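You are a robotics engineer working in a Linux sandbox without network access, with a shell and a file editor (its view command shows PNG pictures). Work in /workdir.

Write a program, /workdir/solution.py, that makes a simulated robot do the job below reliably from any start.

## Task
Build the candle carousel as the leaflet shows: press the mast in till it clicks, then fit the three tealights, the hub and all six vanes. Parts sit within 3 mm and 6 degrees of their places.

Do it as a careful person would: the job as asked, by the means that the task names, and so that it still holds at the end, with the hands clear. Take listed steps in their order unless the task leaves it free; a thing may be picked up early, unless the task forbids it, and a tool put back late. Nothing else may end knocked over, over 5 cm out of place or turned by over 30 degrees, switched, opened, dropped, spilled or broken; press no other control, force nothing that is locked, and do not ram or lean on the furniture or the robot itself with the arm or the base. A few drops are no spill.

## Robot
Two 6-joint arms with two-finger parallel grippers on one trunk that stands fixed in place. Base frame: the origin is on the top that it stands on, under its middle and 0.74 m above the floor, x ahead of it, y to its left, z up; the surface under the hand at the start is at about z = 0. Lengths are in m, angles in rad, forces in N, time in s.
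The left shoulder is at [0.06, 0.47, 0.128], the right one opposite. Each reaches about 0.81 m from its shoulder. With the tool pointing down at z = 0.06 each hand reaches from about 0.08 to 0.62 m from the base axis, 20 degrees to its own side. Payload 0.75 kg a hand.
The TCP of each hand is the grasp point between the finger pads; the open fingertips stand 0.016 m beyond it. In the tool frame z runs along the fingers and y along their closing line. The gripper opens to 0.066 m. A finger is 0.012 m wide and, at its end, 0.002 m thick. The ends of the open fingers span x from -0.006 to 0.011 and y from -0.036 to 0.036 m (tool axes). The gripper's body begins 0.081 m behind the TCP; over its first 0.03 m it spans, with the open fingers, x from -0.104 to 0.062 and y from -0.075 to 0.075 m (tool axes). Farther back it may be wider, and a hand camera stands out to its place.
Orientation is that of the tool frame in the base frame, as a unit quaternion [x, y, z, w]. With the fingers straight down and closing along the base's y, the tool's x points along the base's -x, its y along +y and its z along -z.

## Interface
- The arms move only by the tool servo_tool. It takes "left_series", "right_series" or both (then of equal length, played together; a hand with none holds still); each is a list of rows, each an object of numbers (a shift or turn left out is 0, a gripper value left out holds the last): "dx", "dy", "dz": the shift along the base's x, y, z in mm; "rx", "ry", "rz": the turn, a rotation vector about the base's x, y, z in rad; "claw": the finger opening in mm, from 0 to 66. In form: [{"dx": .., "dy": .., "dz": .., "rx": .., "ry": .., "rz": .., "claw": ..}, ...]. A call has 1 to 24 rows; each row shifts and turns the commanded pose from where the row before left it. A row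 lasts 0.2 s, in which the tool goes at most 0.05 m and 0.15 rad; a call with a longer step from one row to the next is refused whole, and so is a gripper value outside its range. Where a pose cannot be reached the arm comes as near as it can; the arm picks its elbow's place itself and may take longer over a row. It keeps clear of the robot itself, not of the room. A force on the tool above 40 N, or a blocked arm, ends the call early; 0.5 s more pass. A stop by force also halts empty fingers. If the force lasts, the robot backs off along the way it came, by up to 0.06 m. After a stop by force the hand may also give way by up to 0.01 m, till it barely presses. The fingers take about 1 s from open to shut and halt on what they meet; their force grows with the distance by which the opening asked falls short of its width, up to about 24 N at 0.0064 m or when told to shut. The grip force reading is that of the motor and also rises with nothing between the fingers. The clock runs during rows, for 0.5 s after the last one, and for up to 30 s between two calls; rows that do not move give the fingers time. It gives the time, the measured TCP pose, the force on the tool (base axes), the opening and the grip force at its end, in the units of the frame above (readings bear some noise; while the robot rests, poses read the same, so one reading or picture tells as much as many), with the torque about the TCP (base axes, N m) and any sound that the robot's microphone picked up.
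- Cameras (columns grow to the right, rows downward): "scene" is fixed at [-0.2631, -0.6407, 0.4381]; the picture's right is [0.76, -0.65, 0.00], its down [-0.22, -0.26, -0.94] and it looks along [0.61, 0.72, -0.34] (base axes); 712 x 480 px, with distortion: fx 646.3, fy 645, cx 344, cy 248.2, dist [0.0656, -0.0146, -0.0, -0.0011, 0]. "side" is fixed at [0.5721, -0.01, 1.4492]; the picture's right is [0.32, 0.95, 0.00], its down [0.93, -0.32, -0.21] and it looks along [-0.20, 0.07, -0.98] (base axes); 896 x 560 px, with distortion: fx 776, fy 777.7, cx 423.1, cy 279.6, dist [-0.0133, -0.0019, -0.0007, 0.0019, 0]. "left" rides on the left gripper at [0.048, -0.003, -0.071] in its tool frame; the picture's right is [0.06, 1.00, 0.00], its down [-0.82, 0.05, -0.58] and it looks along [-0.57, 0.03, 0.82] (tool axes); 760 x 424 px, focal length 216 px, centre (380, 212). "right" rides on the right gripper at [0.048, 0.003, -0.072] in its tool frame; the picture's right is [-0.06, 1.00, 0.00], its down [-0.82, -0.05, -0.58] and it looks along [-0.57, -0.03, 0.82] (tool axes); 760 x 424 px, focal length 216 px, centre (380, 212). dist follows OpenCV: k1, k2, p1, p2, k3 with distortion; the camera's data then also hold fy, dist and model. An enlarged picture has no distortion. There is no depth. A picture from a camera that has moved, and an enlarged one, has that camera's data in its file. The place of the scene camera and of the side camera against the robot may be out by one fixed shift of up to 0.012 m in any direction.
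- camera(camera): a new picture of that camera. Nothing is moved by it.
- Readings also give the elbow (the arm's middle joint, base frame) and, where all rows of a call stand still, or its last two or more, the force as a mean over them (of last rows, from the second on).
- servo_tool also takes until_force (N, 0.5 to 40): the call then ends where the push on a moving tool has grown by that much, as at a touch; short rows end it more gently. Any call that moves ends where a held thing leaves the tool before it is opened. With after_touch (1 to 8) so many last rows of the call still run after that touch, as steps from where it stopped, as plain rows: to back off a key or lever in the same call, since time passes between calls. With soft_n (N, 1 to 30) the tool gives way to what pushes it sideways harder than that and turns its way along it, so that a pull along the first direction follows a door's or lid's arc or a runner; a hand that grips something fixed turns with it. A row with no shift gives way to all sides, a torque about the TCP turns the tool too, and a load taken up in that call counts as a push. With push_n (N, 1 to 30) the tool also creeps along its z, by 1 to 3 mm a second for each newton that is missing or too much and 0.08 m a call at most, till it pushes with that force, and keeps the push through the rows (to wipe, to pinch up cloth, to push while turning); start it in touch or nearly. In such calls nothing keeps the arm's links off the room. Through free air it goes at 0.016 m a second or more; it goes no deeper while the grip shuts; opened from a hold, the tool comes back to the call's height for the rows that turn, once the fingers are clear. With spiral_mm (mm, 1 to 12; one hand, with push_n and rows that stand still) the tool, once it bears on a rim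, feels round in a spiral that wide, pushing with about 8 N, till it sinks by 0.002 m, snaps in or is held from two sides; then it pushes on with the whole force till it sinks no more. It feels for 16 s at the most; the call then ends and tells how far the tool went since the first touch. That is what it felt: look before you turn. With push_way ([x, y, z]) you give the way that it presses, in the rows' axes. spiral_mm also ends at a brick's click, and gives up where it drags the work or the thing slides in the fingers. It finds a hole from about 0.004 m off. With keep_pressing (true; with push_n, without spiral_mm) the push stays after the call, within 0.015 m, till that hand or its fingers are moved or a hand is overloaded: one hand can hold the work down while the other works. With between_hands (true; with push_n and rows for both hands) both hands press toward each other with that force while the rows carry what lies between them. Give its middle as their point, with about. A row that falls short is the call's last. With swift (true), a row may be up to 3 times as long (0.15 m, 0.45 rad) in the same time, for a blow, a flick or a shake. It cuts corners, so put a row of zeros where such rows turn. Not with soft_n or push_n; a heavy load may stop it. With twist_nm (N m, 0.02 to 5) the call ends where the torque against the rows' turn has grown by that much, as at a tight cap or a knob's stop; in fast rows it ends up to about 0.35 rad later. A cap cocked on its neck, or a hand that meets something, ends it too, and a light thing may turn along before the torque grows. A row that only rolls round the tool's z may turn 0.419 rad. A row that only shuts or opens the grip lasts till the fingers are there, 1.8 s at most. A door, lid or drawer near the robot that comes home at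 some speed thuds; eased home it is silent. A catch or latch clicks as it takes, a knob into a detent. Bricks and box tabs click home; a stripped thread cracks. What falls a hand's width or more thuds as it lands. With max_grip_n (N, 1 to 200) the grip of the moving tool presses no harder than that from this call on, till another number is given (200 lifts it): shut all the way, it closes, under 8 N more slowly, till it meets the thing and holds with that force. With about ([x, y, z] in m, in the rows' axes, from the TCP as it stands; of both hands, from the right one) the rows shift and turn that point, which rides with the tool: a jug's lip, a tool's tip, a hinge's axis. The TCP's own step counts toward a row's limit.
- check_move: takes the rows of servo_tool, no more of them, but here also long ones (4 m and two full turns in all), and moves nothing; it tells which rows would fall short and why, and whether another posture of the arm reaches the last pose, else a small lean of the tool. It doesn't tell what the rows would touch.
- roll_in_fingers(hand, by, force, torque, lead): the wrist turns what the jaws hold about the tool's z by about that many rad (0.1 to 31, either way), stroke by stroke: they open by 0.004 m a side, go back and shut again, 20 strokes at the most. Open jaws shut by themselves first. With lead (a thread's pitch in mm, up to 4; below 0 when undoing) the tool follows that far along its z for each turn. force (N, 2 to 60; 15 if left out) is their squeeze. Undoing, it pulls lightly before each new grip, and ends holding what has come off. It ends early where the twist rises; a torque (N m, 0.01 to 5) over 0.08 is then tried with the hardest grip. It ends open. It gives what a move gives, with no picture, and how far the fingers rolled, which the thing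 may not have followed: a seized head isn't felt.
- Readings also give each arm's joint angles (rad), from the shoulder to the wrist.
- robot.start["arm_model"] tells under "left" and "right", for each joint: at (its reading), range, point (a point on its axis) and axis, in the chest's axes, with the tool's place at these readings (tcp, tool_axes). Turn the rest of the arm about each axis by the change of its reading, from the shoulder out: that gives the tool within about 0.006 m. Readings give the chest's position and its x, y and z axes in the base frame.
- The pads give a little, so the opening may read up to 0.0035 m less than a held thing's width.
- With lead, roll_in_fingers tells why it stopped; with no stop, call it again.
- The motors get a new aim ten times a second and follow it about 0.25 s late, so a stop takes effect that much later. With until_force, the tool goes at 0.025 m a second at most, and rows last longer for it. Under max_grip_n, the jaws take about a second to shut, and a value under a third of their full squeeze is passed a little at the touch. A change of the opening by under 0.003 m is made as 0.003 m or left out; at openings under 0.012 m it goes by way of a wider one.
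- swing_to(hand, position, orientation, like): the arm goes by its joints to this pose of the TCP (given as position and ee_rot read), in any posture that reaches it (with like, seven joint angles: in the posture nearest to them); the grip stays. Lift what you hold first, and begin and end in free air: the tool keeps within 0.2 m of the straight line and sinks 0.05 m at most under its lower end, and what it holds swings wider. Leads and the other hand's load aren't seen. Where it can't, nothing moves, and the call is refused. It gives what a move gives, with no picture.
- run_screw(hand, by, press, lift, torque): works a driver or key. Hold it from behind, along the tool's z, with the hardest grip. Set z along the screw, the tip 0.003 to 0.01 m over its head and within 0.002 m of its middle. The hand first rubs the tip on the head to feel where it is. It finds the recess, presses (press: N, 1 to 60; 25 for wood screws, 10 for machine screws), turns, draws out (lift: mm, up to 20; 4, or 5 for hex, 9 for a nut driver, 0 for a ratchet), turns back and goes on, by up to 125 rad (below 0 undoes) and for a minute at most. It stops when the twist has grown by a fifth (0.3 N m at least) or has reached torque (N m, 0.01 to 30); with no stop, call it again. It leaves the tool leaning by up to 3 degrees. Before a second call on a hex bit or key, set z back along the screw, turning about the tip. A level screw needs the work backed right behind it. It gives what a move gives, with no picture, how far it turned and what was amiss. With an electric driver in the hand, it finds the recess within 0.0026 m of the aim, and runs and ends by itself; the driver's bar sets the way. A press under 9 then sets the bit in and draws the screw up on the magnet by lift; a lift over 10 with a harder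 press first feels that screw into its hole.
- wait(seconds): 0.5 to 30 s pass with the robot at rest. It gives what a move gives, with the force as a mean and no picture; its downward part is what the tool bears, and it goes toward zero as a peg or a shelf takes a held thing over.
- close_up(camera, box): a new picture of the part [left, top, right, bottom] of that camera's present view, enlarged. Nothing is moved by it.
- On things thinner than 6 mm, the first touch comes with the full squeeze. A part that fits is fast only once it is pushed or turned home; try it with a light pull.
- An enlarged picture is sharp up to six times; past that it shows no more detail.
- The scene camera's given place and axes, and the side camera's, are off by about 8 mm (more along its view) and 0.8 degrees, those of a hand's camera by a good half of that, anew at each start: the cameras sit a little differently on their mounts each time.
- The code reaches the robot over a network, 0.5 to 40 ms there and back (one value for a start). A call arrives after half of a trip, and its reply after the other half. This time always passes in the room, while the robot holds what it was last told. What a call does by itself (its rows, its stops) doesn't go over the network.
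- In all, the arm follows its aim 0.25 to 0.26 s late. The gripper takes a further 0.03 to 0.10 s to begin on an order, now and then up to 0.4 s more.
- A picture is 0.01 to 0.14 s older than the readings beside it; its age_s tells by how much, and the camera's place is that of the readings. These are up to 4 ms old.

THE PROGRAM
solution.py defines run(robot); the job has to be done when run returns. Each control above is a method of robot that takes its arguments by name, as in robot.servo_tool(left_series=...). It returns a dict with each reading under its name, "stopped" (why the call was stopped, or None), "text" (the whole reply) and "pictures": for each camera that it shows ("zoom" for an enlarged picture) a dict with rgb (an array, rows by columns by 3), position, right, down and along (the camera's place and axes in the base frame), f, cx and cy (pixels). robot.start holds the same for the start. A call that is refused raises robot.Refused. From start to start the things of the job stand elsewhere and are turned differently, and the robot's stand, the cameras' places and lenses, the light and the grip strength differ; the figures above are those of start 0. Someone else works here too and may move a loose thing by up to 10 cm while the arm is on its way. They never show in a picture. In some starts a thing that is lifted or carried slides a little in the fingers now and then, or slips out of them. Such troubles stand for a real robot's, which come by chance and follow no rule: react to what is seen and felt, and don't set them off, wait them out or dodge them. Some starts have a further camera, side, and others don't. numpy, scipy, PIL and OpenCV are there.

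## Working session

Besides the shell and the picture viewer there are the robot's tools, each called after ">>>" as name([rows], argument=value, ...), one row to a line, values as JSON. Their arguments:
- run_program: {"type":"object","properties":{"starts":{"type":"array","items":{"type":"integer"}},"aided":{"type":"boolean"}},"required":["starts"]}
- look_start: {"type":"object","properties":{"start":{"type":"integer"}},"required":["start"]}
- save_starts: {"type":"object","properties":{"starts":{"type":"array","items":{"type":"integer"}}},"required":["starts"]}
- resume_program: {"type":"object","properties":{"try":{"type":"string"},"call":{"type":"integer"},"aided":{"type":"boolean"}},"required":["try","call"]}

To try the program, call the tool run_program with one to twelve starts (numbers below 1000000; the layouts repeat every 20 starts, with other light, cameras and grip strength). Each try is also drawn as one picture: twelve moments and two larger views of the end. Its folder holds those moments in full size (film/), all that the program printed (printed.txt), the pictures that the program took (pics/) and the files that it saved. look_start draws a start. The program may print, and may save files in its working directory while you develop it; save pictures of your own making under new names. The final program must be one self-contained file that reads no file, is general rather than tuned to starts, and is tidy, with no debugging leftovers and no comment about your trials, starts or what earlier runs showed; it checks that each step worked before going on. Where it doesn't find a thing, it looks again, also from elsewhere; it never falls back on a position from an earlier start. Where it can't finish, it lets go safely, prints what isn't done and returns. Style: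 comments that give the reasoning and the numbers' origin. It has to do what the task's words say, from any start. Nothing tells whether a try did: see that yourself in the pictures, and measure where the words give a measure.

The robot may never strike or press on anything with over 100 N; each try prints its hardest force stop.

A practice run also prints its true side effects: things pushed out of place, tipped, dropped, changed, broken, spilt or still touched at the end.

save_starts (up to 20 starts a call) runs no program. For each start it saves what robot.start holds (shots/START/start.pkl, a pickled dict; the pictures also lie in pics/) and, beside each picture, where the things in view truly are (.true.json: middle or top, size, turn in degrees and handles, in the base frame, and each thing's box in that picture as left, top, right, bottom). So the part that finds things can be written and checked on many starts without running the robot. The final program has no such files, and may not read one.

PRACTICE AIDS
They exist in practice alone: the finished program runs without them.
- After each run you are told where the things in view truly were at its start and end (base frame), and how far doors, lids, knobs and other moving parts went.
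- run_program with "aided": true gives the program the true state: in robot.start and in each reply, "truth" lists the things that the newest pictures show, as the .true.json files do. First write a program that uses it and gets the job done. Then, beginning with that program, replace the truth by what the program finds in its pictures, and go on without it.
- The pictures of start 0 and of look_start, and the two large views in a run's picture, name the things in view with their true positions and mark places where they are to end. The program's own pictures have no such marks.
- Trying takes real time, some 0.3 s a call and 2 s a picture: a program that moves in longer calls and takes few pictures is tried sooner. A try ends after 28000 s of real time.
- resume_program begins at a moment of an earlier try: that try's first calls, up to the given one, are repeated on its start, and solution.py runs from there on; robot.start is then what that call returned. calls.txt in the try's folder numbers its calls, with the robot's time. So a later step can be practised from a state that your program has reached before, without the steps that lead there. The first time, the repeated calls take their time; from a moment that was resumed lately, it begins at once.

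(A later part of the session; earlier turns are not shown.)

```bash
cd /workdir; cat src/c_vision.py src/d_kinematics.py
```

```text
# --------------------------------------------------------------------------
# Pictures: colours, and fitting shapes to the edges that a picture shows
# --------------------------------------------------------------------------

def ramp(value, low, high):
    return np.clip((value - low) / (high - low), 0, 1)


def chroma(rgb):
    """log(R/G) and log(B/G), which hardly change with brightness; +8 tames the grain in shadows."""
    logs = np.log(rgb + np.float32(8))
    return logs[..., 0] - logs[..., 1], logs[..., 2] - logs[..., 1]


def likeness(colour, rgb, cast):
    """How much pixels look like a material, from 0 to 1.

    In chroma() the board lies at (-0.33, 0), petals near (0.42, 0.15), wood
    near (0.27, -0.38), brass near (0.23, -0.9) and wax near (1.2, 0.27).
    """
    a, b = chroma(rgb)
    a, b = a - cast[0], b - cast[1]
    bright = np.maximum(np.maximum(rgb[..., 0], rgb[..., 1]), rgb[..., 2])
    if colour == TEAL:
        return ramp(-a, 0.10, 0.20) * ramp(-np.abs(b), -0.3, -0.2) * ramp(bright, 20, 35)
    if colour == PINK:
        return ramp(a, 0.05, 0.16) * ramp(b - 0.12 * a, 0.0, 0.045) * ramp(-a, -0.9, -0.7) * ramp(bright, 25, 45)
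    if colour == WOOD:
        return ramp(-b, 0.13, 0.24) * ramp(a, -0.03, 0.08) * ramp(bright, 25, 45)
    if colour == BRASS:
        return 0.15 + 0.85 * ramp(-b, 0.2, 0.55)      # its edges mirror what is around
    if colour == CLEAR:
        return ramp(a, -0.22, -0.08) * np.maximum(ramp(a, 0.1, 0.3), ramp(-bright, -170, -130))
    if colour == RED:
        return ramp(a, 0.55, 0.85) * ramp(b, -0.2, -0.05)
    grey = ramp(-np.hypot(a, b), -0.24, -0.14)
    if colour == BLACK:
        return ramp(-np.hypot(a, b), -0.35, -0.22) * ramp(-bright, -105, -75) * ramp(a, -0.2, -0.1)
    return grey * ramp(bright, 50, 90) if colour == WHITE else grey


def colour_cast(rgb):
    """The camera's colour cast, from how the board departs from its usual colour."""
    pixels = rgb[::3, ::3].reshape(-1, 3).astype(np.float32)
    a, b = chroma(pixels)
    teal = (a < -0.17) & (np.abs(b) < 0.25) & (pixels[:, 1] > 60)
    return (np.median(a[teal]) + 0.33, np.median(b[teal])) if teal.sum() > 300 else None


class Thing:
    def __init__(self, name, shape, pose):
        self.name, self.shape, self.pose = name, shape, pose
        self.information = prior(2 * MM, 2 * DEG)
        self.seat = None        # once it is in its place
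        self.shunned = set()    # grasps that have failed on it where it lies

    @property
    def middle(self):
        return apply(self.pose, self.shape.centre)


def unhidden(eye, points, things):
    """Which world points no thing hides from the eye."""
    seen = np.ones(len(points), bool)
    # Stop a little short, or what a thing rests on would hide the edges that touch it.
    points = points + 1.5 * MM * unit(eye - points)
    rays = points - eye
    square = stack_dot(rays, rays)
    for thing in things:
        centre = apply(thing.pose, thing.shape.centre) - eye
        t = np.clip(rays @ centre / square, 0, 1)
        near = seen & (t * t * square - 2 * t * (rays @ centre) + centre @ centre < thing.shape.radius ** 2)
        if near.any():
            back = inverse(thing.pose)
            seen[near] = ~thing.shape.hides(apply(back, eye), apply(back, points[near]))
    return seen


class View:
    """A picture, with the pose of its camera (x right, y down, z along the view)."""

    def __init__(self, picture, pose, cast):
        self.rgb = np.ascontiguousarray(picture["rgb"], np.uint8)
        self.f, self.middle = float(picture["f"]), np.array([picture["cx"], picture["cy"]], float) - 0.5
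        self.size = np.array(self.rgb.shape[1::-1])
        self.pose, self.cast = pose, cast
        self.blockers = []      # the robot's own parts, where they stood when this was taken
        self.masks = {}
        self._smooth = None

    @property
    def smooth(self):
        if self._smooth is None:
            self._smooth = cv2.GaussianBlur(self.rgb, (0, 0), 0.6)
        return self._smooth

    def project(self, points):
        local = (np.asarray(points) - self.pose[:3, 3]) @ self.pose[:3, :3]
        depth = local[..., 2]
        return self.f * local[..., :2] / np.maximum(depth, 1e-4)[..., None] + self.middle, depth

    def inside(self, pixels, depth, margin=2):
        return (depth > 0.01) & np.all((pixels > margin) & (pixels < self.size - 1 - margin), axis=-1)

    def rays(self, pixels):
        flat = (np.asarray(pixels, float) - self.middle) / self.f
        return unit(np.concatenate([flat, np.ones(flat.shape[:-1] + (1,))], -1) @ self.pose[:3, :3].T)

    def on_plane(self, pixels, z):
        rays = self.rays(pixels)
        return self.pose[:3, 3] + rays * ((z - self.pose[2, 3]) / np.minimum(rays[..., 2], -1e-3))[..., None]

    def mask(self, colour):
        if colour not in self.masks:
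            like = likeness(colour, self.smooth.astype(np.float32), self.cast)
            self.masks[colour] = (like * 255).astype(np.uint8)
        return self.masks[colour]

    def sample(self, pixels):
        grid = np.asarray(pixels, np.float32)
        return cv2.remap(self.smooth, grid[..., 0], grid[..., 1], cv2.INTER_LINEAR,
                         borderMode=cv2.BORDER_REPLICATE).astype(np.float32)

    def unhidden(self, points, things):
        return unhidden(self.pose[:3, 3], points, list(things) + self.blockers)

    def forget(self):
        """Free the memory that can be worked out again."""
        self.masks, self._smooth = {}, None


def visible_edges(view, thing, others, limit=450):
    """Edge points of a thing that should show: world points, pixels, outward picture normals, ..."""
    shape, R = thing.shape, thing.pose[:3, :3]
    to_eye = unit(apply(inverse(thing.pose), view.pose[:3, 3]) - shape.points)
    face1, face2 = stack_dot(to_eye, shape.normal1), stack_dot(to_eye, shape.normal2)
    outline = face1 * face2 < 0
    # A fold counts only where both faces show some width.
    index = np.flatnonzero(outline | (shape.fold & (np.minimum(face1, face2) > 0.2)))
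    points = apply(thing.pose, shape.points[index])
    pixels, depth = view.project(points)
    keep = view.inside(pixels, depth)
    keep[keep] = view.unhidden(apply(thing.pose, shape.probes[index[keep]]), [thing] + list(others))
    keep = np.flatnonzero(keep)
    if len(keep) > limit:
        keep = keep[np.linspace(0, len(keep) - 1, limit).astype(int)]
    index, points, pixels, depth = index[keep], points[keep], pixels[keep], depth[keep]
    along = view.project(points + 0.1 * MM * shape.along[index] @ R.T)[0] - pixels
    normals = unit(np.c_[along[:, 1], -along[:, 0]])
    out = view.project(points + 0.1 * MM * (shape.normal1[index] + shape.normal2[index]) @ R.T)[0] - pixels
    normals *= np.where(stack_dot(normals, out) < 0, -1, 1)[:, None]
    return points, pixels, normals, depth, index, outline[index]


def match_edges(view, thing, others, reach):
    """Look across every visible model edge, up to `reach` (m), for the real one."""
    points, pixels, normals, depth, index, outline = visible_edges(view, thing, others)
    if len(points) < 3:
        return None
    shape = thing.shape
    span = np.clip(reach * view.f / depth, 2.0, 60.0)
    steps = np.arange(-int(span.max()) - 4, int(span.max()) + 5)
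    across = pixels[:, None] + steps[None, :, None] * normals[:, None]
    sideways = np.c_[-normals[:, 1], normals[:, 0]][:, None]
    rgb = (view.sample(across - sideways) + view.sample(across) + view.sample(across + sideways)) / 3
    step = np.linalg.norm(rgb[:, 2:] - rgb[:, :-2], axis=2) / 2
    like = np.empty(rgb.shape[:2], np.float32)
    colours = shape.colour[index]
    for colour in np.unique(colours):
        like[colours == colour] = likeness(colour, rgb[colours == colour], view.cast)
    # Columns from here on stand for steps[3:-3].
    before, here, after = step[:, 1:-3], step[:, 2:-2], step[:, 3:-1]
    inner, outer = (like[:, :-6] + like[:, 1:-5]) / 2, (like[:, 5:-1] + like[:, 6:]) / 2
    brightness = rgb.sum(2)
    darker = brightness[:, 5:-1] < brightness[:, 1:-5]
    plausible = np.where(outline[:, None], (0.04 + inner) * (1.25 - outer), 0.3 * inner * outer)
    plausible = np.where(shape.in_hole[index, None], inner * darker, plausible)
    # The fingers' own outline is no edge of anything behind them.
    if BLACK not in colours:
        black = likeness(BLACK, rgb, view.cast) * ramp(-brightness, -170, -120)
        plausible *= np.where(shape.in_hole[index, None], 1, 1 - 0.9 * black[:, 6:])
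    strength = here / (here + 5) * plausible * (here >= before) * (here > after) * (here > 1.5)
    offsets = steps[3:-3]
    nearness = np.exp(-(offsets / span[:, None]) ** 2) * (np.abs(offsets) <= span[:, None])
    rows, best = np.arange(len(points)), np.argmax(strength * nearness, axis=1)
    b, h, a = before[rows, best], here[rows, best], after[rows, best]
    offset = offsets[best] + np.clip((a - b) / (2 * np.maximum(2 * h - a - b, 1e-3)), -0.5, 0.5)
    weight = np.clip(strength[rows, best] * 1.5, 0, 1) * (nearness[rows, best] > 0)
    return dict(view=view, thing=thing, local=shape.points[index], normals=normals, weight=weight, span=span,
                goal=stack_dot(normals, pixels) + offset, outline=outline, colours=colours, depth=depth)


def edge_rows(match, pivot):
    """Misfit (px) of matched edges, and its change with a small motion of the thing about a pivot."""
    view, normals = match["view"], match["normals"]
    points = apply(match["thing"].pose, match["local"])
    pixels, depth = view.project(points)
    flat = (pixels - view.middle) / view.f
    slope = np.c_[normals, -stack_dot(normals, flat)] @ view.pose[:3, :3].T * (view.f / depth)[:, None]
    return match["goal"] - stack_dot(normals, pixels), np.c_[slope, np.cross(points - pivot, slope)]


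class Fit:
    """The outcome of a fit: the share of the outline found, how many of its points should show, the certainty."""

    def __init__(self, share=0.0, count=0, information=None, matches=()):
        self.share, self.count, self.matches = share, count, matches
        self.agreement = np.mean(np.concatenate([m["good"] * m["weight"] for m in matches])) if matches else 0.0
        self.information = np.zeros((6, 6)) if information is None else information

    def doubt(self):
        """Standard deviation of the place (m) and the turn (rad), in their worst directions."""
        spread = np.linalg.inv(self.information + np.diag([1e2] * 3 + [1.0] * 3))
        return tuple(math.sqrt(np.linalg.eigvalsh(spread[s, s])[-1]) for s in (slice(0, 3), slice(3, 6)))


def prior(place, angle):
    """Information matrix of a belief with these standard deviations (one number, or one per axis)."""
    return np.diag(1 / np.r_[np.broadcast_to(place, 3), np.broadcast_to(angle, 3)] ** 2)


def fit_edges(pairs, movers, scene, reaches, belief, expected=None):
    """Move `movers` (things, or views) as one body till the (view, thing) pairs agree.

    `reaches` are the search widths (mm) of the rounds. `belief` is the
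    information that the first mover has the `expected` pose (or its present one).
    """
    lead = movers[0]
    expected = lead.pose.copy() if expected is None else expected
    sign = -1 if isinstance(lead, View) else 1
    matches, information = [], np.zeros((6, 6))
    for reach in reaches:
        matches = [match_edges(view, thing, [t for t in scene if t is not thing], reach * MM) for view, thing in pairs]
        matches = [m for m in matches if m]
        if not matches:
            return Fit()
        for narrowing in (1.0, 0.7, 0.5):
            information, pull = np.zeros((6, 6)), np.zeros(6)
            for m in matches:
                misfit, jacobian = edge_rows(m, lead.pose[:3, 3])
                width = np.maximum(m["span"] * narrowing, 1.3)
                # An edge is found to about a third of a pixel, and neighbouring
                # points err alike, so that about six of them count as one.
                variance = 6 * (0.35 ** 2 + (m["thing"].shape.fuzz * m["view"].f / m["depth"]) ** 2)
                weight = m["weight"] * np.clip(1 - (misfit / width) ** 2, 0, 1) ** 2 / variance
                information += jacobian.T @ (jacobian * weight[:, None])
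                pull += sign * jacobian.T @ (weight * misfit)
            step = np.linalg.solve(information + belief, pull + belief @ difference(lead.pose, expected))
            pivot = lead.pose[:3, 3]
            motion = frame(rot(step[3:]), pivot + step[:3]) @ shift(*-pivot)
            for mover in movers:
                mover.pose = motion @ mover.pose
    found = count = 0
    for m in matches:
        tolerance = np.maximum(1.0, 0.45 * MM * m["view"].f / m["depth"])
        m["good"] = (np.abs(edge_rows(m, lead.pose[:3, 3])[0]) < tolerance) & (m["weight"] > 0.1)
        found, count = found + m["good"][m["outline"]].sum(), count + m["outline"].sum()
    return Fit(found / max(count, 1), count, information, matches)
# --------------------------------------------------------------------------
# The arms' geometry (reduced from robot.start["arm_model"]) and its errors
# --------------------------------------------------------------------------

SIDE = {"left": -1, "right": 1}
UPPER_ARM = np.array([0.06, 0, 0.3])
FOREARM, WRIST_TO_TCP = 0.3, 0.1997
# Waist, shoulder, elbow, forearm roll, wrist pitch, wrist roll. The waist could go on, but
# beyond 1.336 rad check_move says that the arm would meet the robot's body.
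LOWEST = np.array([-1.336, -1.815, 0.035, -3.054, -1.832, -3.054])
HIGHEST = np.array([1.336, 1.221, 3.106, 3.054, 2.199, 3.054])
END_MARGIN = np.array([0.025, 0.07, 0.07, 0.07, 0.07, 0.07])    # left free for corrections
DOWN = np.diag([-1.0, 1.0, -1.0])


def about(axis, angles):
    """Stacked rotations about the y (1) or z (2) axis."""
    R = np.zeros(np.shape(angles) + (3, 3))
    i, j = (axis + 1) % 3, (axis + 2) % 3
    R[..., axis, axis] = 1
    R[..., i, i] = R[..., j, j] = np.cos(angles)
    R[..., j, i] = np.sin(angles)
    R[..., i, j] = -R[..., j, i]
    return R


def links(base, q):
    """Poses of the upper arm, forearm, wrist link and tool, for one set of angles or a stack of them."""
    q = np.asarray(q, float)
    poses = np.zeros(q.shape[:-1] + (4, 4, 4))
    poses[..., 3, 3] = 1
    upper = about(2, q[..., 0]) @ about(1, q[..., 1])
    fore = upper @ about(1, q[..., 2]) @ about(2, q[..., 3])
    wrist = fore @ about(1, q[..., 4])
    for k, R in enumerate((upper, fore, wrist, wrist @ about(2, q[..., 5]))):
        poses[..., k, :3, :3] = R
    poses[..., 1, :3, 3] = upper @ UPPER_ARM
    poses[..., 2, :3, 3] = poses[..., 1, :3, 3] + FOREARM * fore[..., 2]
    poses[..., 3, :3, 3] = poses[..., 2, :3, 3] + WRIST_TO_TCP * wrist[..., 2]
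    return base @ poses


def solve(base, poses, flip=1):
    """Joint angles (elbow up) for tool poses; NaN out of reach. `flip` is the sign of the wrist pitch."""
    poses = inverse(base) @ poses
    wrist = poses[..., :3, 3] - WRIST_TO_TCP * poses[..., :3, 2]
    upper, crank = np.linalg.norm(UPPER_ARM), math.atan2(UPPER_ARM[0], UPPER_ARM[2])
    cosine = (stack_dot(wrist, wrist) - upper ** 2 - FOREARM ** 2) / (2 * upper * FOREARM)
    bend = np.arccos(np.where(np.abs(cosine) < 1, cosine, np.nan))
    waist = np.arctan2(wrist[..., 1], wrist[..., 0])
    lean = (np.arctan2(np.hypot(wrist[..., 0], wrist[..., 1]), wrist[..., 2])
            - np.arctan2(FOREARM * np.sin(bend), upper + FOREARM * cosine))
    W = np.swapaxes(about(2, waist) @ about(1, lean + bend), -1, -2) @ poses[..., :3, :3]
    return np.stack([waist, lean - crank, bend + crank, np.arctan2(flip * W[..., 1, 2], flip * W[..., 0, 2]),
                     flip * np.arccos(np.clip(W[..., 2, 2], -1, 1)),
                     np.arctan2(flip * W[..., 2, 1], -flip * W[..., 2, 0])], axis=-1)


class Calibration:
    """Where an arm truly is when its motors read given angles.

    The readings are off by degrees, but steadily so: a displaced shoulder, an
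    offset in each joint and a displaced camera explain them to about half a
    millimetre. These 18 numbers are fitted to camera poses measured against
    the board, and to the fingers as their own camera sees them.
    """

    # Joint offsets; the shoulder's place and turn (wide where they also take up the first guess
    # at the board's place); the camera's place and turn on the hand.
    SPREAD = np.r_[0.01, 0.02, 0.02, 0.05, 0.05, 0.05, 0.02, 0.02, 0.008, 0.01, 0.01, 0.05, [0.003] * 3, [0.02] * 3]

    def __init__(self, base, mount):
        self.nominal_base, self.nominal_mount = base, mount
        self.sightings = []     # (angles as read, camera pose, information)
        self.finger_sighting = None
        self.spread = np.diag(self.SPREAD ** 2)
        self.adopt(np.zeros(18))

    def adopt(self, errors):
        self.errors, self.offsets = errors, errors[:6]
        self.base, self.mount = moved(self.nominal_base, errors[6:12]), moved(self.nominal_mount, errors[12:])

    def tool(self, read_angles):
        return links(self.base, read_angles + self.offsets)[..., 3, :, :]

    def misfits(self, errors):
        self.adopt(errors)
        cameras = self.tool(np.array([s[0] for s in self.sightings]).reshape(-1, 6)) @ self.mount
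        rows = [difference(s[1], camera) for s, camera in zip(self.sightings, cameras)]
        if self.finger_sighting:
            rows.append(difference(self.finger_sighting[0], self.mount))
        return np.array(rows)

    def refit(self):
        """Least squares in which a sighting counts the less, the worse it agrees with the others."""
        floor = np.diag([0.35 * MM] * 3 + [0.06 * DEG] * 3) ** 2
        spreads = [np.linalg.inv(s[2] + np.eye(6)) + floor for s in self.sightings]
        if self.finger_sighting:
            spreads.append(np.linalg.inv(self.finger_sighting[1] + np.eye(6)) + floor / 4)
        information, errors = np.linalg.inv(spreads), self.errors
        for _ in range(2):
            misfit = self.misfits(errors)
            slope = np.stack([(self.misfits(errors + 1e-5 * e) - misfit) / 1e-5 for e in np.eye(18)], axis=-1)
            weights, weighted = np.ones(len(misfit)), information @ slope
            for _ in range(15):
                normal = np.einsum("n,nij,nik->jk", weights, slope, weighted) + np.diag(self.SPREAD ** -2)
                pull = np.einsum("n,nij,ni->j", weights, weighted, misfit) + errors / self.SPREAD ** 2
                step = -np.linalg.solve(normal, pull)
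                left = misfit + slope @ step
                self.disagreement = np.einsum("ni,nij,nj->n", left, information, left) / 6
                weights = 1 / (1 + self.disagreement / 3)
            errors = errors + step
        self.spread = np.linalg.inv(normal)
        self.adopt(errors)
```

```bash
cd /workdir; cat src/e_arm.py src/f_scene.py
```

```text
# --------------------------------------------------------------------------
# Moving an arm exactly, although its joints are soft and stick
# --------------------------------------------------------------------------

class Trouble(Exception):
    """A step did not work out; the caller looks again and tries anew."""


ROW_SHIFT, ROW_TURN, ROWS_A_CALL = 0.045, 0.14, 24     # just under servo_tool's limits


def pose_from_reading(position, quaternion):
    q = unit(np.array(quaternion, float))
    return frame(rot(2 * math.atan2(np.linalg.norm(q[:3]), q[3]) * unit(q[:3])), position)


def camera_pose(picture):
    return orthonormal(frame(np.c_[picture["right"], picture["down"], picture["along"]], picture["position"]))


def joint_axes(base, q):
    """Directions of the six joint axes, a point on each, and the link poses."""
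    upper, fore, wrist, tool = poses = links(base, q)
    axes = np.array([base[:3, 2], upper[:3, 1], upper[:3, 1], fore[:3, 2], wrist[:3, 1], tool[:3, 2]])
    return axes, poses[[0, 0, 1, 2, 2, 2], :3, 3], poses


def gravity_torques(q):
    """Rough torques of the links' weight (N m); the masses are guesses that only scale the sag."""
    axes, points, poses = joint_axes(np.eye(4), q)
    torques = np.zeros(6)
    for joints, mass, at in ((2, 0.8, 0.66 * points[2]), (3, 0.7, (points[2] + points[3]) / 2),
                             (6, 0.9, apply(poses[3], [-0.01, 0, -0.11]))):
        torques[:joints] += 9.81 * mass * stack_dot(np.cross(Z, at - points), axes)[:joints]
    return torques


class Lag:
    """How far each joint stays behind its command: a sag, plus a dead band on the side it came from.

    Both are followed by a small Kalman filter per joint; the starting values
    were measured with slow steps to and fro.
    """

    SAG = np.array([0, -2.8, -2.5, -12, -8, -8]) * 1e-3      # rad per N m

    def __init__(self):
        self.state = np.c_[np.zeros(6), np.array([2, 10.5, 7, 2.5, 3, 2]) * 1e-3]
        self.spread = np.array([np.diag([0.004 ** 2, 0.001 ** 2])] * 6)

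    @property
    def band(self):
        return self.state[:, 1]

    def sag(self, q):
        return self.SAG * gravity_torques(q) + self.state[:, 0]

    def learn(self, q, lag, direction, distance):
        """`direction` is +-1 for joints that have just slid slowly, else 0."""
        self.spread[:, 0, 0] += 0.0003 ** 2 + (0.003 * min(distance, 1.0)) ** 2
        surprise = lag - self.sag(q) - direction * self.band
        for j in range(6):
            if direction[j]:
                h = np.array([1, direction[j]])
                gain = self.spread[j] @ h / (h @ self.spread[j] @ h + 0.002 ** 2)
                self.state[j] += gain * surprise[j]
                self.spread[j] -= np.outer(gain, h @ self.spread[j])
            else:
                self.state[j, 0] += surprise[j] - np.clip(surprise[j], -self.band[j] - 0.004, self.band[j] + 0.004)
        self.state[:, 1] = np.clip(self.band, 0.001, 0.025)


class Arm:
    """One arm. `q` and `pose` are true (calibrated) values; `command` is in the motors' own terms."""

    def __init__(self, robot, side):
        self.robot, self.side = robot, side
        start = robot.start
        self.shoulder = frame(np.array(start["chest axes"]).T, start["chest position"]) @ shift(0.06, -0.47 * SIDE[side])
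        self.shoulder = orthonormal(self.shoulder)
        self.other = None
        self.held = self.grip = None    # the thing in the fingers, and its pose in the tool frame
        self.grasp = None
        self.snapped = False            # whether a catch has been heard
        self.casts = []
        self.lag = Lag()
        self.note(start)
        self.calibration = Calibration(self.shoulder, inverse(self.read_pose) @ camera_pose(start["pictures"][side]))
        self.command = None

    def note(self, reply):
        self.reply = reply
        self.read_pose = pose_from_reading(reply[self.side + "_position"], reply[self.side + "_ee_rot"])
        self.opening = reply[self.side + "_opening"]
        s = SIDE[self.side]
        coarse = np.array(reply[self.side + "_joint angles"])[[0, 1, 3, 4, 5, 6]] * [s, 1, 1, s, 1, s]
        # The pose reads finer than the joints, but near a straight wrist it doesn't tell the two rolls apart.
        fine = solve(self.shoulder, self.read_pose, np.sign(coarse[4]) or 1)
        self.read_angles = fine if np.all(np.abs(fine - coarse) < 0.03) else coarse

    @property
    def q(self):
        return self.read_angles + self.calibration.offsets

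    @property
    def pose(self):
        return self.calibration.tool(self.read_angles)

    def tool(self, q):
        return links(self.calibration.base, q)[..., 3, :, :]

    def angles(self, poses, flip=None):
        """True joint angles for true tool poses; NaN where out of reach or too near a joint's end."""
        q = solve(self.calibration.base, poses, flip or np.sign(self.q[4]) or 1)
        read = q - self.calibration.offsets
        usable = np.all((read > LOWEST + END_MARGIN) & (read < HIGHEST - END_MARGIN), axis=-1)
        # A nearly straight elbow or wrist turns small corrections into wide swings.
        usable &= (read[..., 2] > 0.48) & (np.abs(read[..., 4]) > 0.25)
        return np.where(usable[..., None], q, np.nan)

    def call(self, method, **arguments):
        try:
            reply = method(**arguments)
        except self.robot.Refused as refusal:
            raise Trouble("the robot refused a move: %s" % refusal) from None
        self.snapped |= "heard: snap" in reply["text"]
        for arm in (self, self.other):
            arm.note(reply)
            if arm.held:
                arm.held.pose = arm.pose @ arm.grip
        return reply

    def anchor(self):
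        """Make the command known exactly: rows are relative to it, but no reading tells it."""
        self.command = self.read_angles + self.lag.sag(self.q)
        pose = links(self.shoulder, self.command)[3]
        half = rot_vector(pose[:3, :3]) / 2
        quaternion = np.r_[math.sin(np.linalg.norm(half)) * unit(half), math.cos(np.linalg.norm(half))]
        self.call(self.robot.swing_to, hand=self.side, position=pose[:3, 3].tolist(), orientation=quaternion.tolist(),
                  like=list(self.reply[self.side + "_joint angles"]))

    def send(self, commands, opening=None):
        """One row for each set of commanded angles."""
        poses = links(self.shoulder, np.vstack([self.command, commands]))[:, 3]
        rows = []
        for a, b in zip(poses, poses[1:]):
            step = difference(a, b)
            count = 1 + int(max(np.linalg.norm(step[:3]) / 0.0495, np.linalg.norm(step[3:]) / 0.149))
            values = (step * [1e3, 1e3, 1e3, 1, 1, 1] / count).tolist()
            rows += [dict(zip(("dx", "dy", "dz", "rx", "ry", "rz"), values)) for _ in range(count)]
        if opening is not None:
            rows[0]["claw"] = min(66.0, max(0.0, opening / MM))
        for first in range(0, len(rows), ROWS_A_CALL):
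            series = {self.side + "_series": rows[first:first + ROWS_A_CALL]}
            reply = self.call(self.robot.servo_tool, **series)
            if reply["stopped"] or "as far as the arm can" in reply["text"]:
                log("cut short", reply["text"][:600], reply["stopped"])
                self.anchor()
                raise Trouble("a move was cut short: %s" % (reply["stopped"] or "out of reach"))
        self.command = commands[-1]

    def rows_between(self, a, b, speed):
        """Angles from a to b, evenly spaced so that no row is too long."""
        poses = self.tool(np.linspace(a, b, 13))
        steps = np.array([apart(p, n) for p, n in zip(poses, poses[1:])])
        count = max(12 * (steps / [ROW_SHIFT, ROW_TURN]).max() / speed, np.abs(b - a).max() / 0.3)
        return np.linspace(a, b, max(1, math.ceil(count)) + 1)[1:]

    def follow(self, path, opening=None, rest=1):
        """Go through closely spaced true angles, leading each joint by its lag; then rest for some rows."""
        before, command = self.q, self.command
        direction, commands = np.zeros(6), []
        for q, move in zip(path, np.diff(np.vstack([before, path]), axis=0)):
            direction = np.where(np.abs(move) > 1e-4, np.sign(move), direction)
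            lead = self.lag.sag(q) + direction * self.lag.band
            command = np.where(direction != 0, q - self.calibration.offsets + lead, command)
            commands.append(command)
        self.send(np.array(commands + [command] * rest), opening)
        gone = self.q - before
        self.lag.learn(self.q, command - self.read_angles, direction * (np.abs(gone) > 0.002), np.linalg.norm(gone))

    def line(self, goal, step):
        """True angles along a straight line of the tool, `step` (m) apart."""
        start = self.pose
        d = difference(start, goal)
        count = math.ceil(max(np.linalg.norm(d[:3]) / step, np.linalg.norm(d[3:]) / min(8 * step, 0.11), 1))
        poses = np.array([moved(start, d * k / count) for k in range(1, count + 1)])
        path = solve(self.calibration.base, poses, np.sign(self.q[4]) or 1)
        read = path - self.calibration.offsets
        if not (np.all((read > LOWEST + END_MARGIN / 3) & (read < HIGHEST - END_MARGIN / 3))
                and np.abs(np.diff(np.vstack([self.q, path]), axis=0)).max() < 0.5):
            raise Trouble("a short straight move is out of reach")
        return path

    def spare_big_joints(self, path, point):
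        """Leave out joint moves that are too small to be made, and let the wrist make up for them.

        A joint slips by 3 to 5 mrad at the least. At the waist that is 2 mm,
        at the wrist under 1 mm, for a lean that doesn't matter.
        """
        now = self.q
        stay = np.abs(path - now).max(0) < [0.006, 0.004, 0.004, 0, 0, 0.008]
        path = np.where(stay, now, path), path[-1]
        goal, (axes, points, poses) = self.tool(path[1]), joint_axes(self.calibration.base, path[0][-1])
        at = apply(poses[3], point)
        weights = 1 / np.array([0.3 * MM, 0.3 * MM, 1 * MM, 0.015, 0.015, 0.015])
        slope = np.c_[np.cross(axes, at - points), axes].T * weights[:, None] * ~stay
        miss = np.r_[apply(goal, point) - at, difference(poses[3], goal)[3:]] * weights
        change = np.linalg.solve(slope.T @ slope + np.eye(6) / 0.03 ** 2, slope.T @ miss)
        path = path[0] + np.linspace(0, 1, len(path[0]) + 1)[1:, None] * change
        return np.where(np.abs(path - now).max(0) < 0.0015, now, path)

    def go(self, goal, step=0.012, within=None, point=TIP, **options):
        """Move straight to a pose; with `within` (m), correct till `point` of the tool is that near."""
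        self.follow(self.spare_big_joints(self.line(goal, step), point), **options)
        for _ in range(4 if within else 0):
            if self.miss(goal, point) < within:
                break
            self.follow(self.spare_big_joints(self.line(goal, step), point))

    def miss(self, goal, point=TIP):
        """How far a point of the tool is from where it should be; height counts half."""
        return np.linalg.norm((apply(self.pose, point) - apply(goal, point)) * [1, 1, 0.5])
# --------------------------------------------------------------------------
# What stands where, how near an arm comes to it, and routes around it
# --------------------------------------------------------------------------

ROUTE_MARGIN = 0.016
ROWS_PER_RAD = np.array([11, 11, 10, 7, 7, 7])      # roughly, from the row limits and each joint's lever
# Balls (link, x, y, z, radius in mm) that cover an arm; those of the fingers move with the opening.
ARM_BALLS = ([(0, 0, 0, 200, 40), (0, 30, 0, 290, 50), (1, 0, 0, 0, 55), (2, 0, 0, 0, 45)]
             + [(1, 0, 0, z, 42) for z in (60, 120, 180, 240)]
             + [(3, 0, 0, -160, 45), (3, -4, 0, -125, 42), (3, 51, 0, -86, 20), (3, -80, 0, -111, 38)]
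             + [(3, x, y, -94, 27) for x in (-22, 14) for y in (-58, -20, 20, 58)])
LINK_BALLS = 9     # the first nine are the arm without its hand
FINGER_BALLS = [(3, 2, 10, 7), (2, 5, 0, 9), (1, 9, -13, 13), (0, 13, -30, 19), (-12, 18, -54, 18), (14, 18, -54, 18),
                (1, 19, -72, 22)]


def arm_balls(arm, q, opening=None, loaded=True):
    """Centres and radii of the balls around an arm and what it holds, for stacked angles."""
    half = (arm.opening if opening is None else opening) / 2 / MM
    balls = ARM_BALLS + [(3, x, side * (y + half), z, r) for x, y, z, r in FINGER_BALLS for side in (1, -1)]
    if arm.held and loaded:
        balls = balls + [(3, *point, 4) for point in apply(arm.grip, arm.held.shape.outposts()) / MM]
    balls = np.array(balls, float)
    poses = links(arm.calibration.base, q)[..., balls[:, 0].astype(int), :3, :]
    return (poses @ np.c_[balls[:, 1:4] * MM, np.ones(len(balls))][..., None])[..., 0], balls[:, 4] * MM


def leaflet_gap(points):
    """Distance from the leaflet, which leans away by 30 degrees behind the board, wherever along it it stands."""
    x, y, z = np.moveaxis(points, -1, 0)
    return np.maximum(np.maximum((0.165 - x) * 0.87 + z * 0.49, z - 0.27), np.abs(y) - 0.27)


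class Scene:
    def __init__(self, arms):
        self.arms = arms
        self.board = Thing("board", BOARD, np.eye(4))
        self.blocks = Thing("blocks", BLOCKS, np.eye(4))
        self.base = Thing("base", BASE, BASE_POSE)
        self.parts = [Thing("mast", MAST, shift(STAND[0] * MM, STAND[1] * MM, 0.013))]      # first sought in its stand
        self._cloud = None, None

    @property
    def fixed(self):
        return [self.board, self.blocks, self.base]

    @property
    def things(self):
        return self.fixed + self.parts

    def seated(self, name):
        return [p for p in self.parts if p.name == name and p.seat]

    def loose(self, name=None):
        return [p for p in self.standing()[1:] if name in (None, p.name) and not p.seat]

    def rotor(self):
        """The hub on its needle, and the vanes that turn with it."""
        return self.seated("hub") + self.seated("vane")

    def reseat(self):
        """Put what is assembled back on its true place, which the last look may have seen a millimetre off."""
        self.base.pose = BASE_POSE
        for part in self.seated("mast") + self.seated("tealight") + self.rotor():
            part.pose = part.seat.pose

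    def spin_rotor(self, angle):
        seat = self.seated("hub")[0].seat
        seat.local = seat.local @ turn(Z, angle)
        self.reseat()

    def standing(self):
        """The small things that are in nobody's hand."""
        return [self.blocks] + [p for p in self.parts if all(p is not arm.held for arm in self.arms)]

    def floor_gap(self, points):
        """Distance from the table, the board and the base."""
        z = points[..., 2]
        board = np.maximum((np.abs(points[..., :2]) - BOARD_HALF).max(-1), z - BOARD_TOP)
        base = np.maximum(np.linalg.norm(points[..., :2] - self.base.pose[:2, 3], axis=-1) - BASE_RADIUS * MM,
                          z - BOARD_TOP - BASE_HEIGHT * MM)
        return np.minimum(np.minimum(z, board), base)

    def room_gap(self, points):
        """Distance from all big things: also the leaflet, the walls, the robot's trunk and the arms' feet."""
        walls = (TABLE_HALF[1] + 0.005 - np.abs(points[..., 1]), TABLE_HALF[0] - points[..., 0])
        gap = np.min([self.floor_gap(points), leaflet_gap(points), *walls], axis=0)
        feet = [arm.calibration.base[:2, 3] for arm in self.arms]
        posts = [(foot, radius, top) for foot in feet for radius, top in ((0.112, 0.025), (0.08, 0.17))]
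        for centre, radius, top in posts + [(sum(feet) / 2 - [0.06, 0], 0.055, 1.0)]:
            away = np.linalg.norm(points[..., :2] - centre, axis=-1) - radius
            gap = np.minimum(gap, np.maximum(away, points[..., 2] - top))
        return gap

    def cloud(self):
        standing = self.standing()
        key = b"".join(t.pose.tobytes() for t in standing)
        if key != self._cloud[0]:
            self._cloud = key, cKDTree(np.vstack([apply(t.pose, t.shape.skin(4)[0]) for t in standing]))
        return self._cloud[1]

    def arm_gap(self, arm, q, opening=None, other=True, loaded=True):
        """How near the whole arm comes to anything, for stacked angles; coarse and on the safe side."""
        centres, radii = arm_balls(arm, q, opening, loaded)
        gaps = np.minimum(self.room_gap(centres), 0.1)
        low = centres[..., 2] - radii < 0.24
        gaps[low] = np.minimum(gaps[low], self.cloud().query(centres[low], distance_upper_bound=0.08)[0] - 1 * MM)
        gaps = (gaps - radii).min(-1)
        # Folded tighter than this, the hand would come near its own upper arm.
        gaps = np.minimum(gaps, 0.2 * (2.95 - q[..., 2] - 0.5 * np.maximum(0, q[..., 4] - 1.2)) + ROUTE_MARGIN)
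        if other:
            gaps = np.minimum(gaps, ball_gap(centres, radii, *arm_balls(arm.other, arm.other.q)))
        return gaps

    def link_gap(self, arm, q):
        """How near an arm comes to the room and the mast, leaving out its hand."""
        centres, radii = arm_balls(arm, q)
        centres, radii = centres[..., :LINK_BALLS, :], radii[:LINK_BALLS]
        return (np.minimum(self.room_gap(centres), self.cloud().query(centres)[0]) - radii).min(-1)

    def hand_gap(self, tool, opening, things):
        """How near a hand comes to the room and to some things; good to about a millimetre."""
        fingers = fingers_shape(round(opening / MM))
        corners = apply(tool, np.vstack([fingers.corners, GRIPPER.corners]))
        gap = min(self.room_gap(corners).min(), self.floor_gap(apply(tool, fingers.skin(9)[0])).min(), 0.03)
        back = inverse(tool)
        for thing in things:
            if gap < 0:
                break
            gap = min(gap, gap_to_hand(back @ thing.pose, thing.shape, fingers, gap))
        return gap

    def route(self, arm, goal, opening=None, other=True):
        """Way points from where the arm is to the goal's angles; None if no way is found."""
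        ends = np.array([arm.q, goal])
        end_balls = arm_balls(arm, ends, opening)[0]
        end_gaps = self.arm_gap(arm, ends, opening, other)

        def advance(a, b):
            """The last free angles on the straight way from a to b; b itself if all are free."""
            q = np.linspace(a, b, 3 + int(4 * np.linalg.norm((b - a) * ROWS_PER_RAD)))
            # Near its ends a route may be as tight as they are, but it has to get clear soon.
            away = np.linalg.norm(arm_balls(arm, q, opening)[0][:, None] - end_balls, axis=-1).max(-1)
            needed = np.minimum(ROUTE_MARGIN, (end_gaps - 1.5 * MM + 0.15 * away).min(-1))
            count = np.cumprod(self.arm_gap(arm, q, opening, other) >= needed).sum()
            return b if count == len(q) else q[max(count - 3, 0)]

        if advance(ends[0], goal) is goal:
            return [goal]
        # The obvious detours, up or back from either end, are tried first.
        detours = arm.angles(np.array([shift(z=up) @ pose @ shift(z=-back) for pose in arm.tool(ends) for up, back in
                                       ((0.03, 0), (0.07, 0), (0.13, 0), (0.2, 0), (0, 0.04), (0.06, 0.05), (0, 0.09))]))
        detours = detours[~np.isnan(detours).any(1)]
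        rng, ways = np.random.default_rng(0), []
        for attempt in range(4):
            way = grow_trees(ends, rng.permutation(detours), advance, rng, 150 if ways else 500)
            if way:
                ways.append(straightened(straightened(way[::-1], advance)[::-1], advance))
        return min(ways, key=lambda way: sum(3 + np.linalg.norm(np.diff(way, axis=0) * ROWS_PER_RAD, axis=1)))[1:] if ways else None


def grow_trees(ends, detours, advance, rng, rounds):
    """A way between two sets of angles, by two random trees that grow toward each other (RRT-Connect)."""
    trees = [[[end]] for end in ends]       # each node is kept as the whole way to it

    def grow(tree, target):
        way = tree[np.argmin(np.linalg.norm((np.array([way[-1] for way in tree]) - target) * ROWS_PER_RAD, axis=1))]
        tree.append(way + [advance(way[-1], target)])
        return tree[-1]

    for count in range(rounds):
        tree, other = trees[count % 2], trees[1 - count % 2]
        if count // 2 < len(detours):
            target = detours[count // 2]
        else:
            around = tree[rng.integers(len(tree))][-1] if count % 4 < 2 else ends[0] + rng.random() * (ends[1] - ends[0])
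            target = around + rng.uniform(0.3, 1.6) * rng.normal([0, -0.15, -0.05, 0, 0, 0], [0.25, 0.25, 0.25, 0.2, 0.3, 0.2])
            target = np.clip(target, np.maximum(LOWEST + 2 * END_MARGIN, [-9, -9, 0.5, -9, 0.3, -9]), HIGHEST - 2 * END_MARGIN)
        way = grow(tree, target)
        rest = grow(other, way[-1])
        if rest[-1] is way[-1]:
            return (way + rest[-2::-1])[::1 - 2 * (count % 2)]
    return None


def straightened(way, advance):
    """A way with its corners cut: from each point on to the farthest one that can be reached straight."""
    points = [a + share * (b - a) for a, b in zip(way, way[1:]) for share in (0, 0.25, 0.5, 0.75)] + [way[-1]]
    kept = [0]
    while kept[-1] < len(points) - 1:
        kept.append(next(k for k in range(len(points) - 1, kept[-1], -1)
                         if k == kept[-1] + 1 or advance(points[kept[-1]], points[k]) is points[k]))
    return [points[k] for k in kept]


def ball_gap(centres, radii, other_centres, other_radii):
    square = (stack_dot(centres, centres)[..., None] + stack_dot(other_centres, other_centres)[..., None, :]
              - 2 * centres @ np.swapaxes(other_centres, -1, -2))
    return (np.sqrt(np.maximum(square, 0)) - radii[:, None] - other_radii).min((-1, -2))


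def gap_to_hand(pose, shape, fingers, enough):
    """Distance of a shape (posed in the tool frame) from the hand; `enough` if it is farther than that."""
    middle = np.array([-0.02, 0, -0.07])
    if np.linalg.norm(apply(pose, shape.centre) - middle) > shape.radius + 0.13 + enough:
        return enough
    points = apply(pose, np.vstack([shape.skin(3)[0], shape.corners]))
    gap = enough
    for hand, doubt in ((fingers, 0), (GRIPPER, 4 * MM)):     # the gripper's body is known less well
        reach = gap + doubt
        near = points[np.all((points > hand.corners.min(0) - reach) & (points < hand.corners.max(0) + reach), axis=1)]
        if len(near):
            gap = min(gap, hand.distance(near).min() - doubt)
    tips = fingers.corners[fingers.corners[:, 2] > 0]
    return min(gap, shape.distance(apply(inverse(pose), tips)).min())
```

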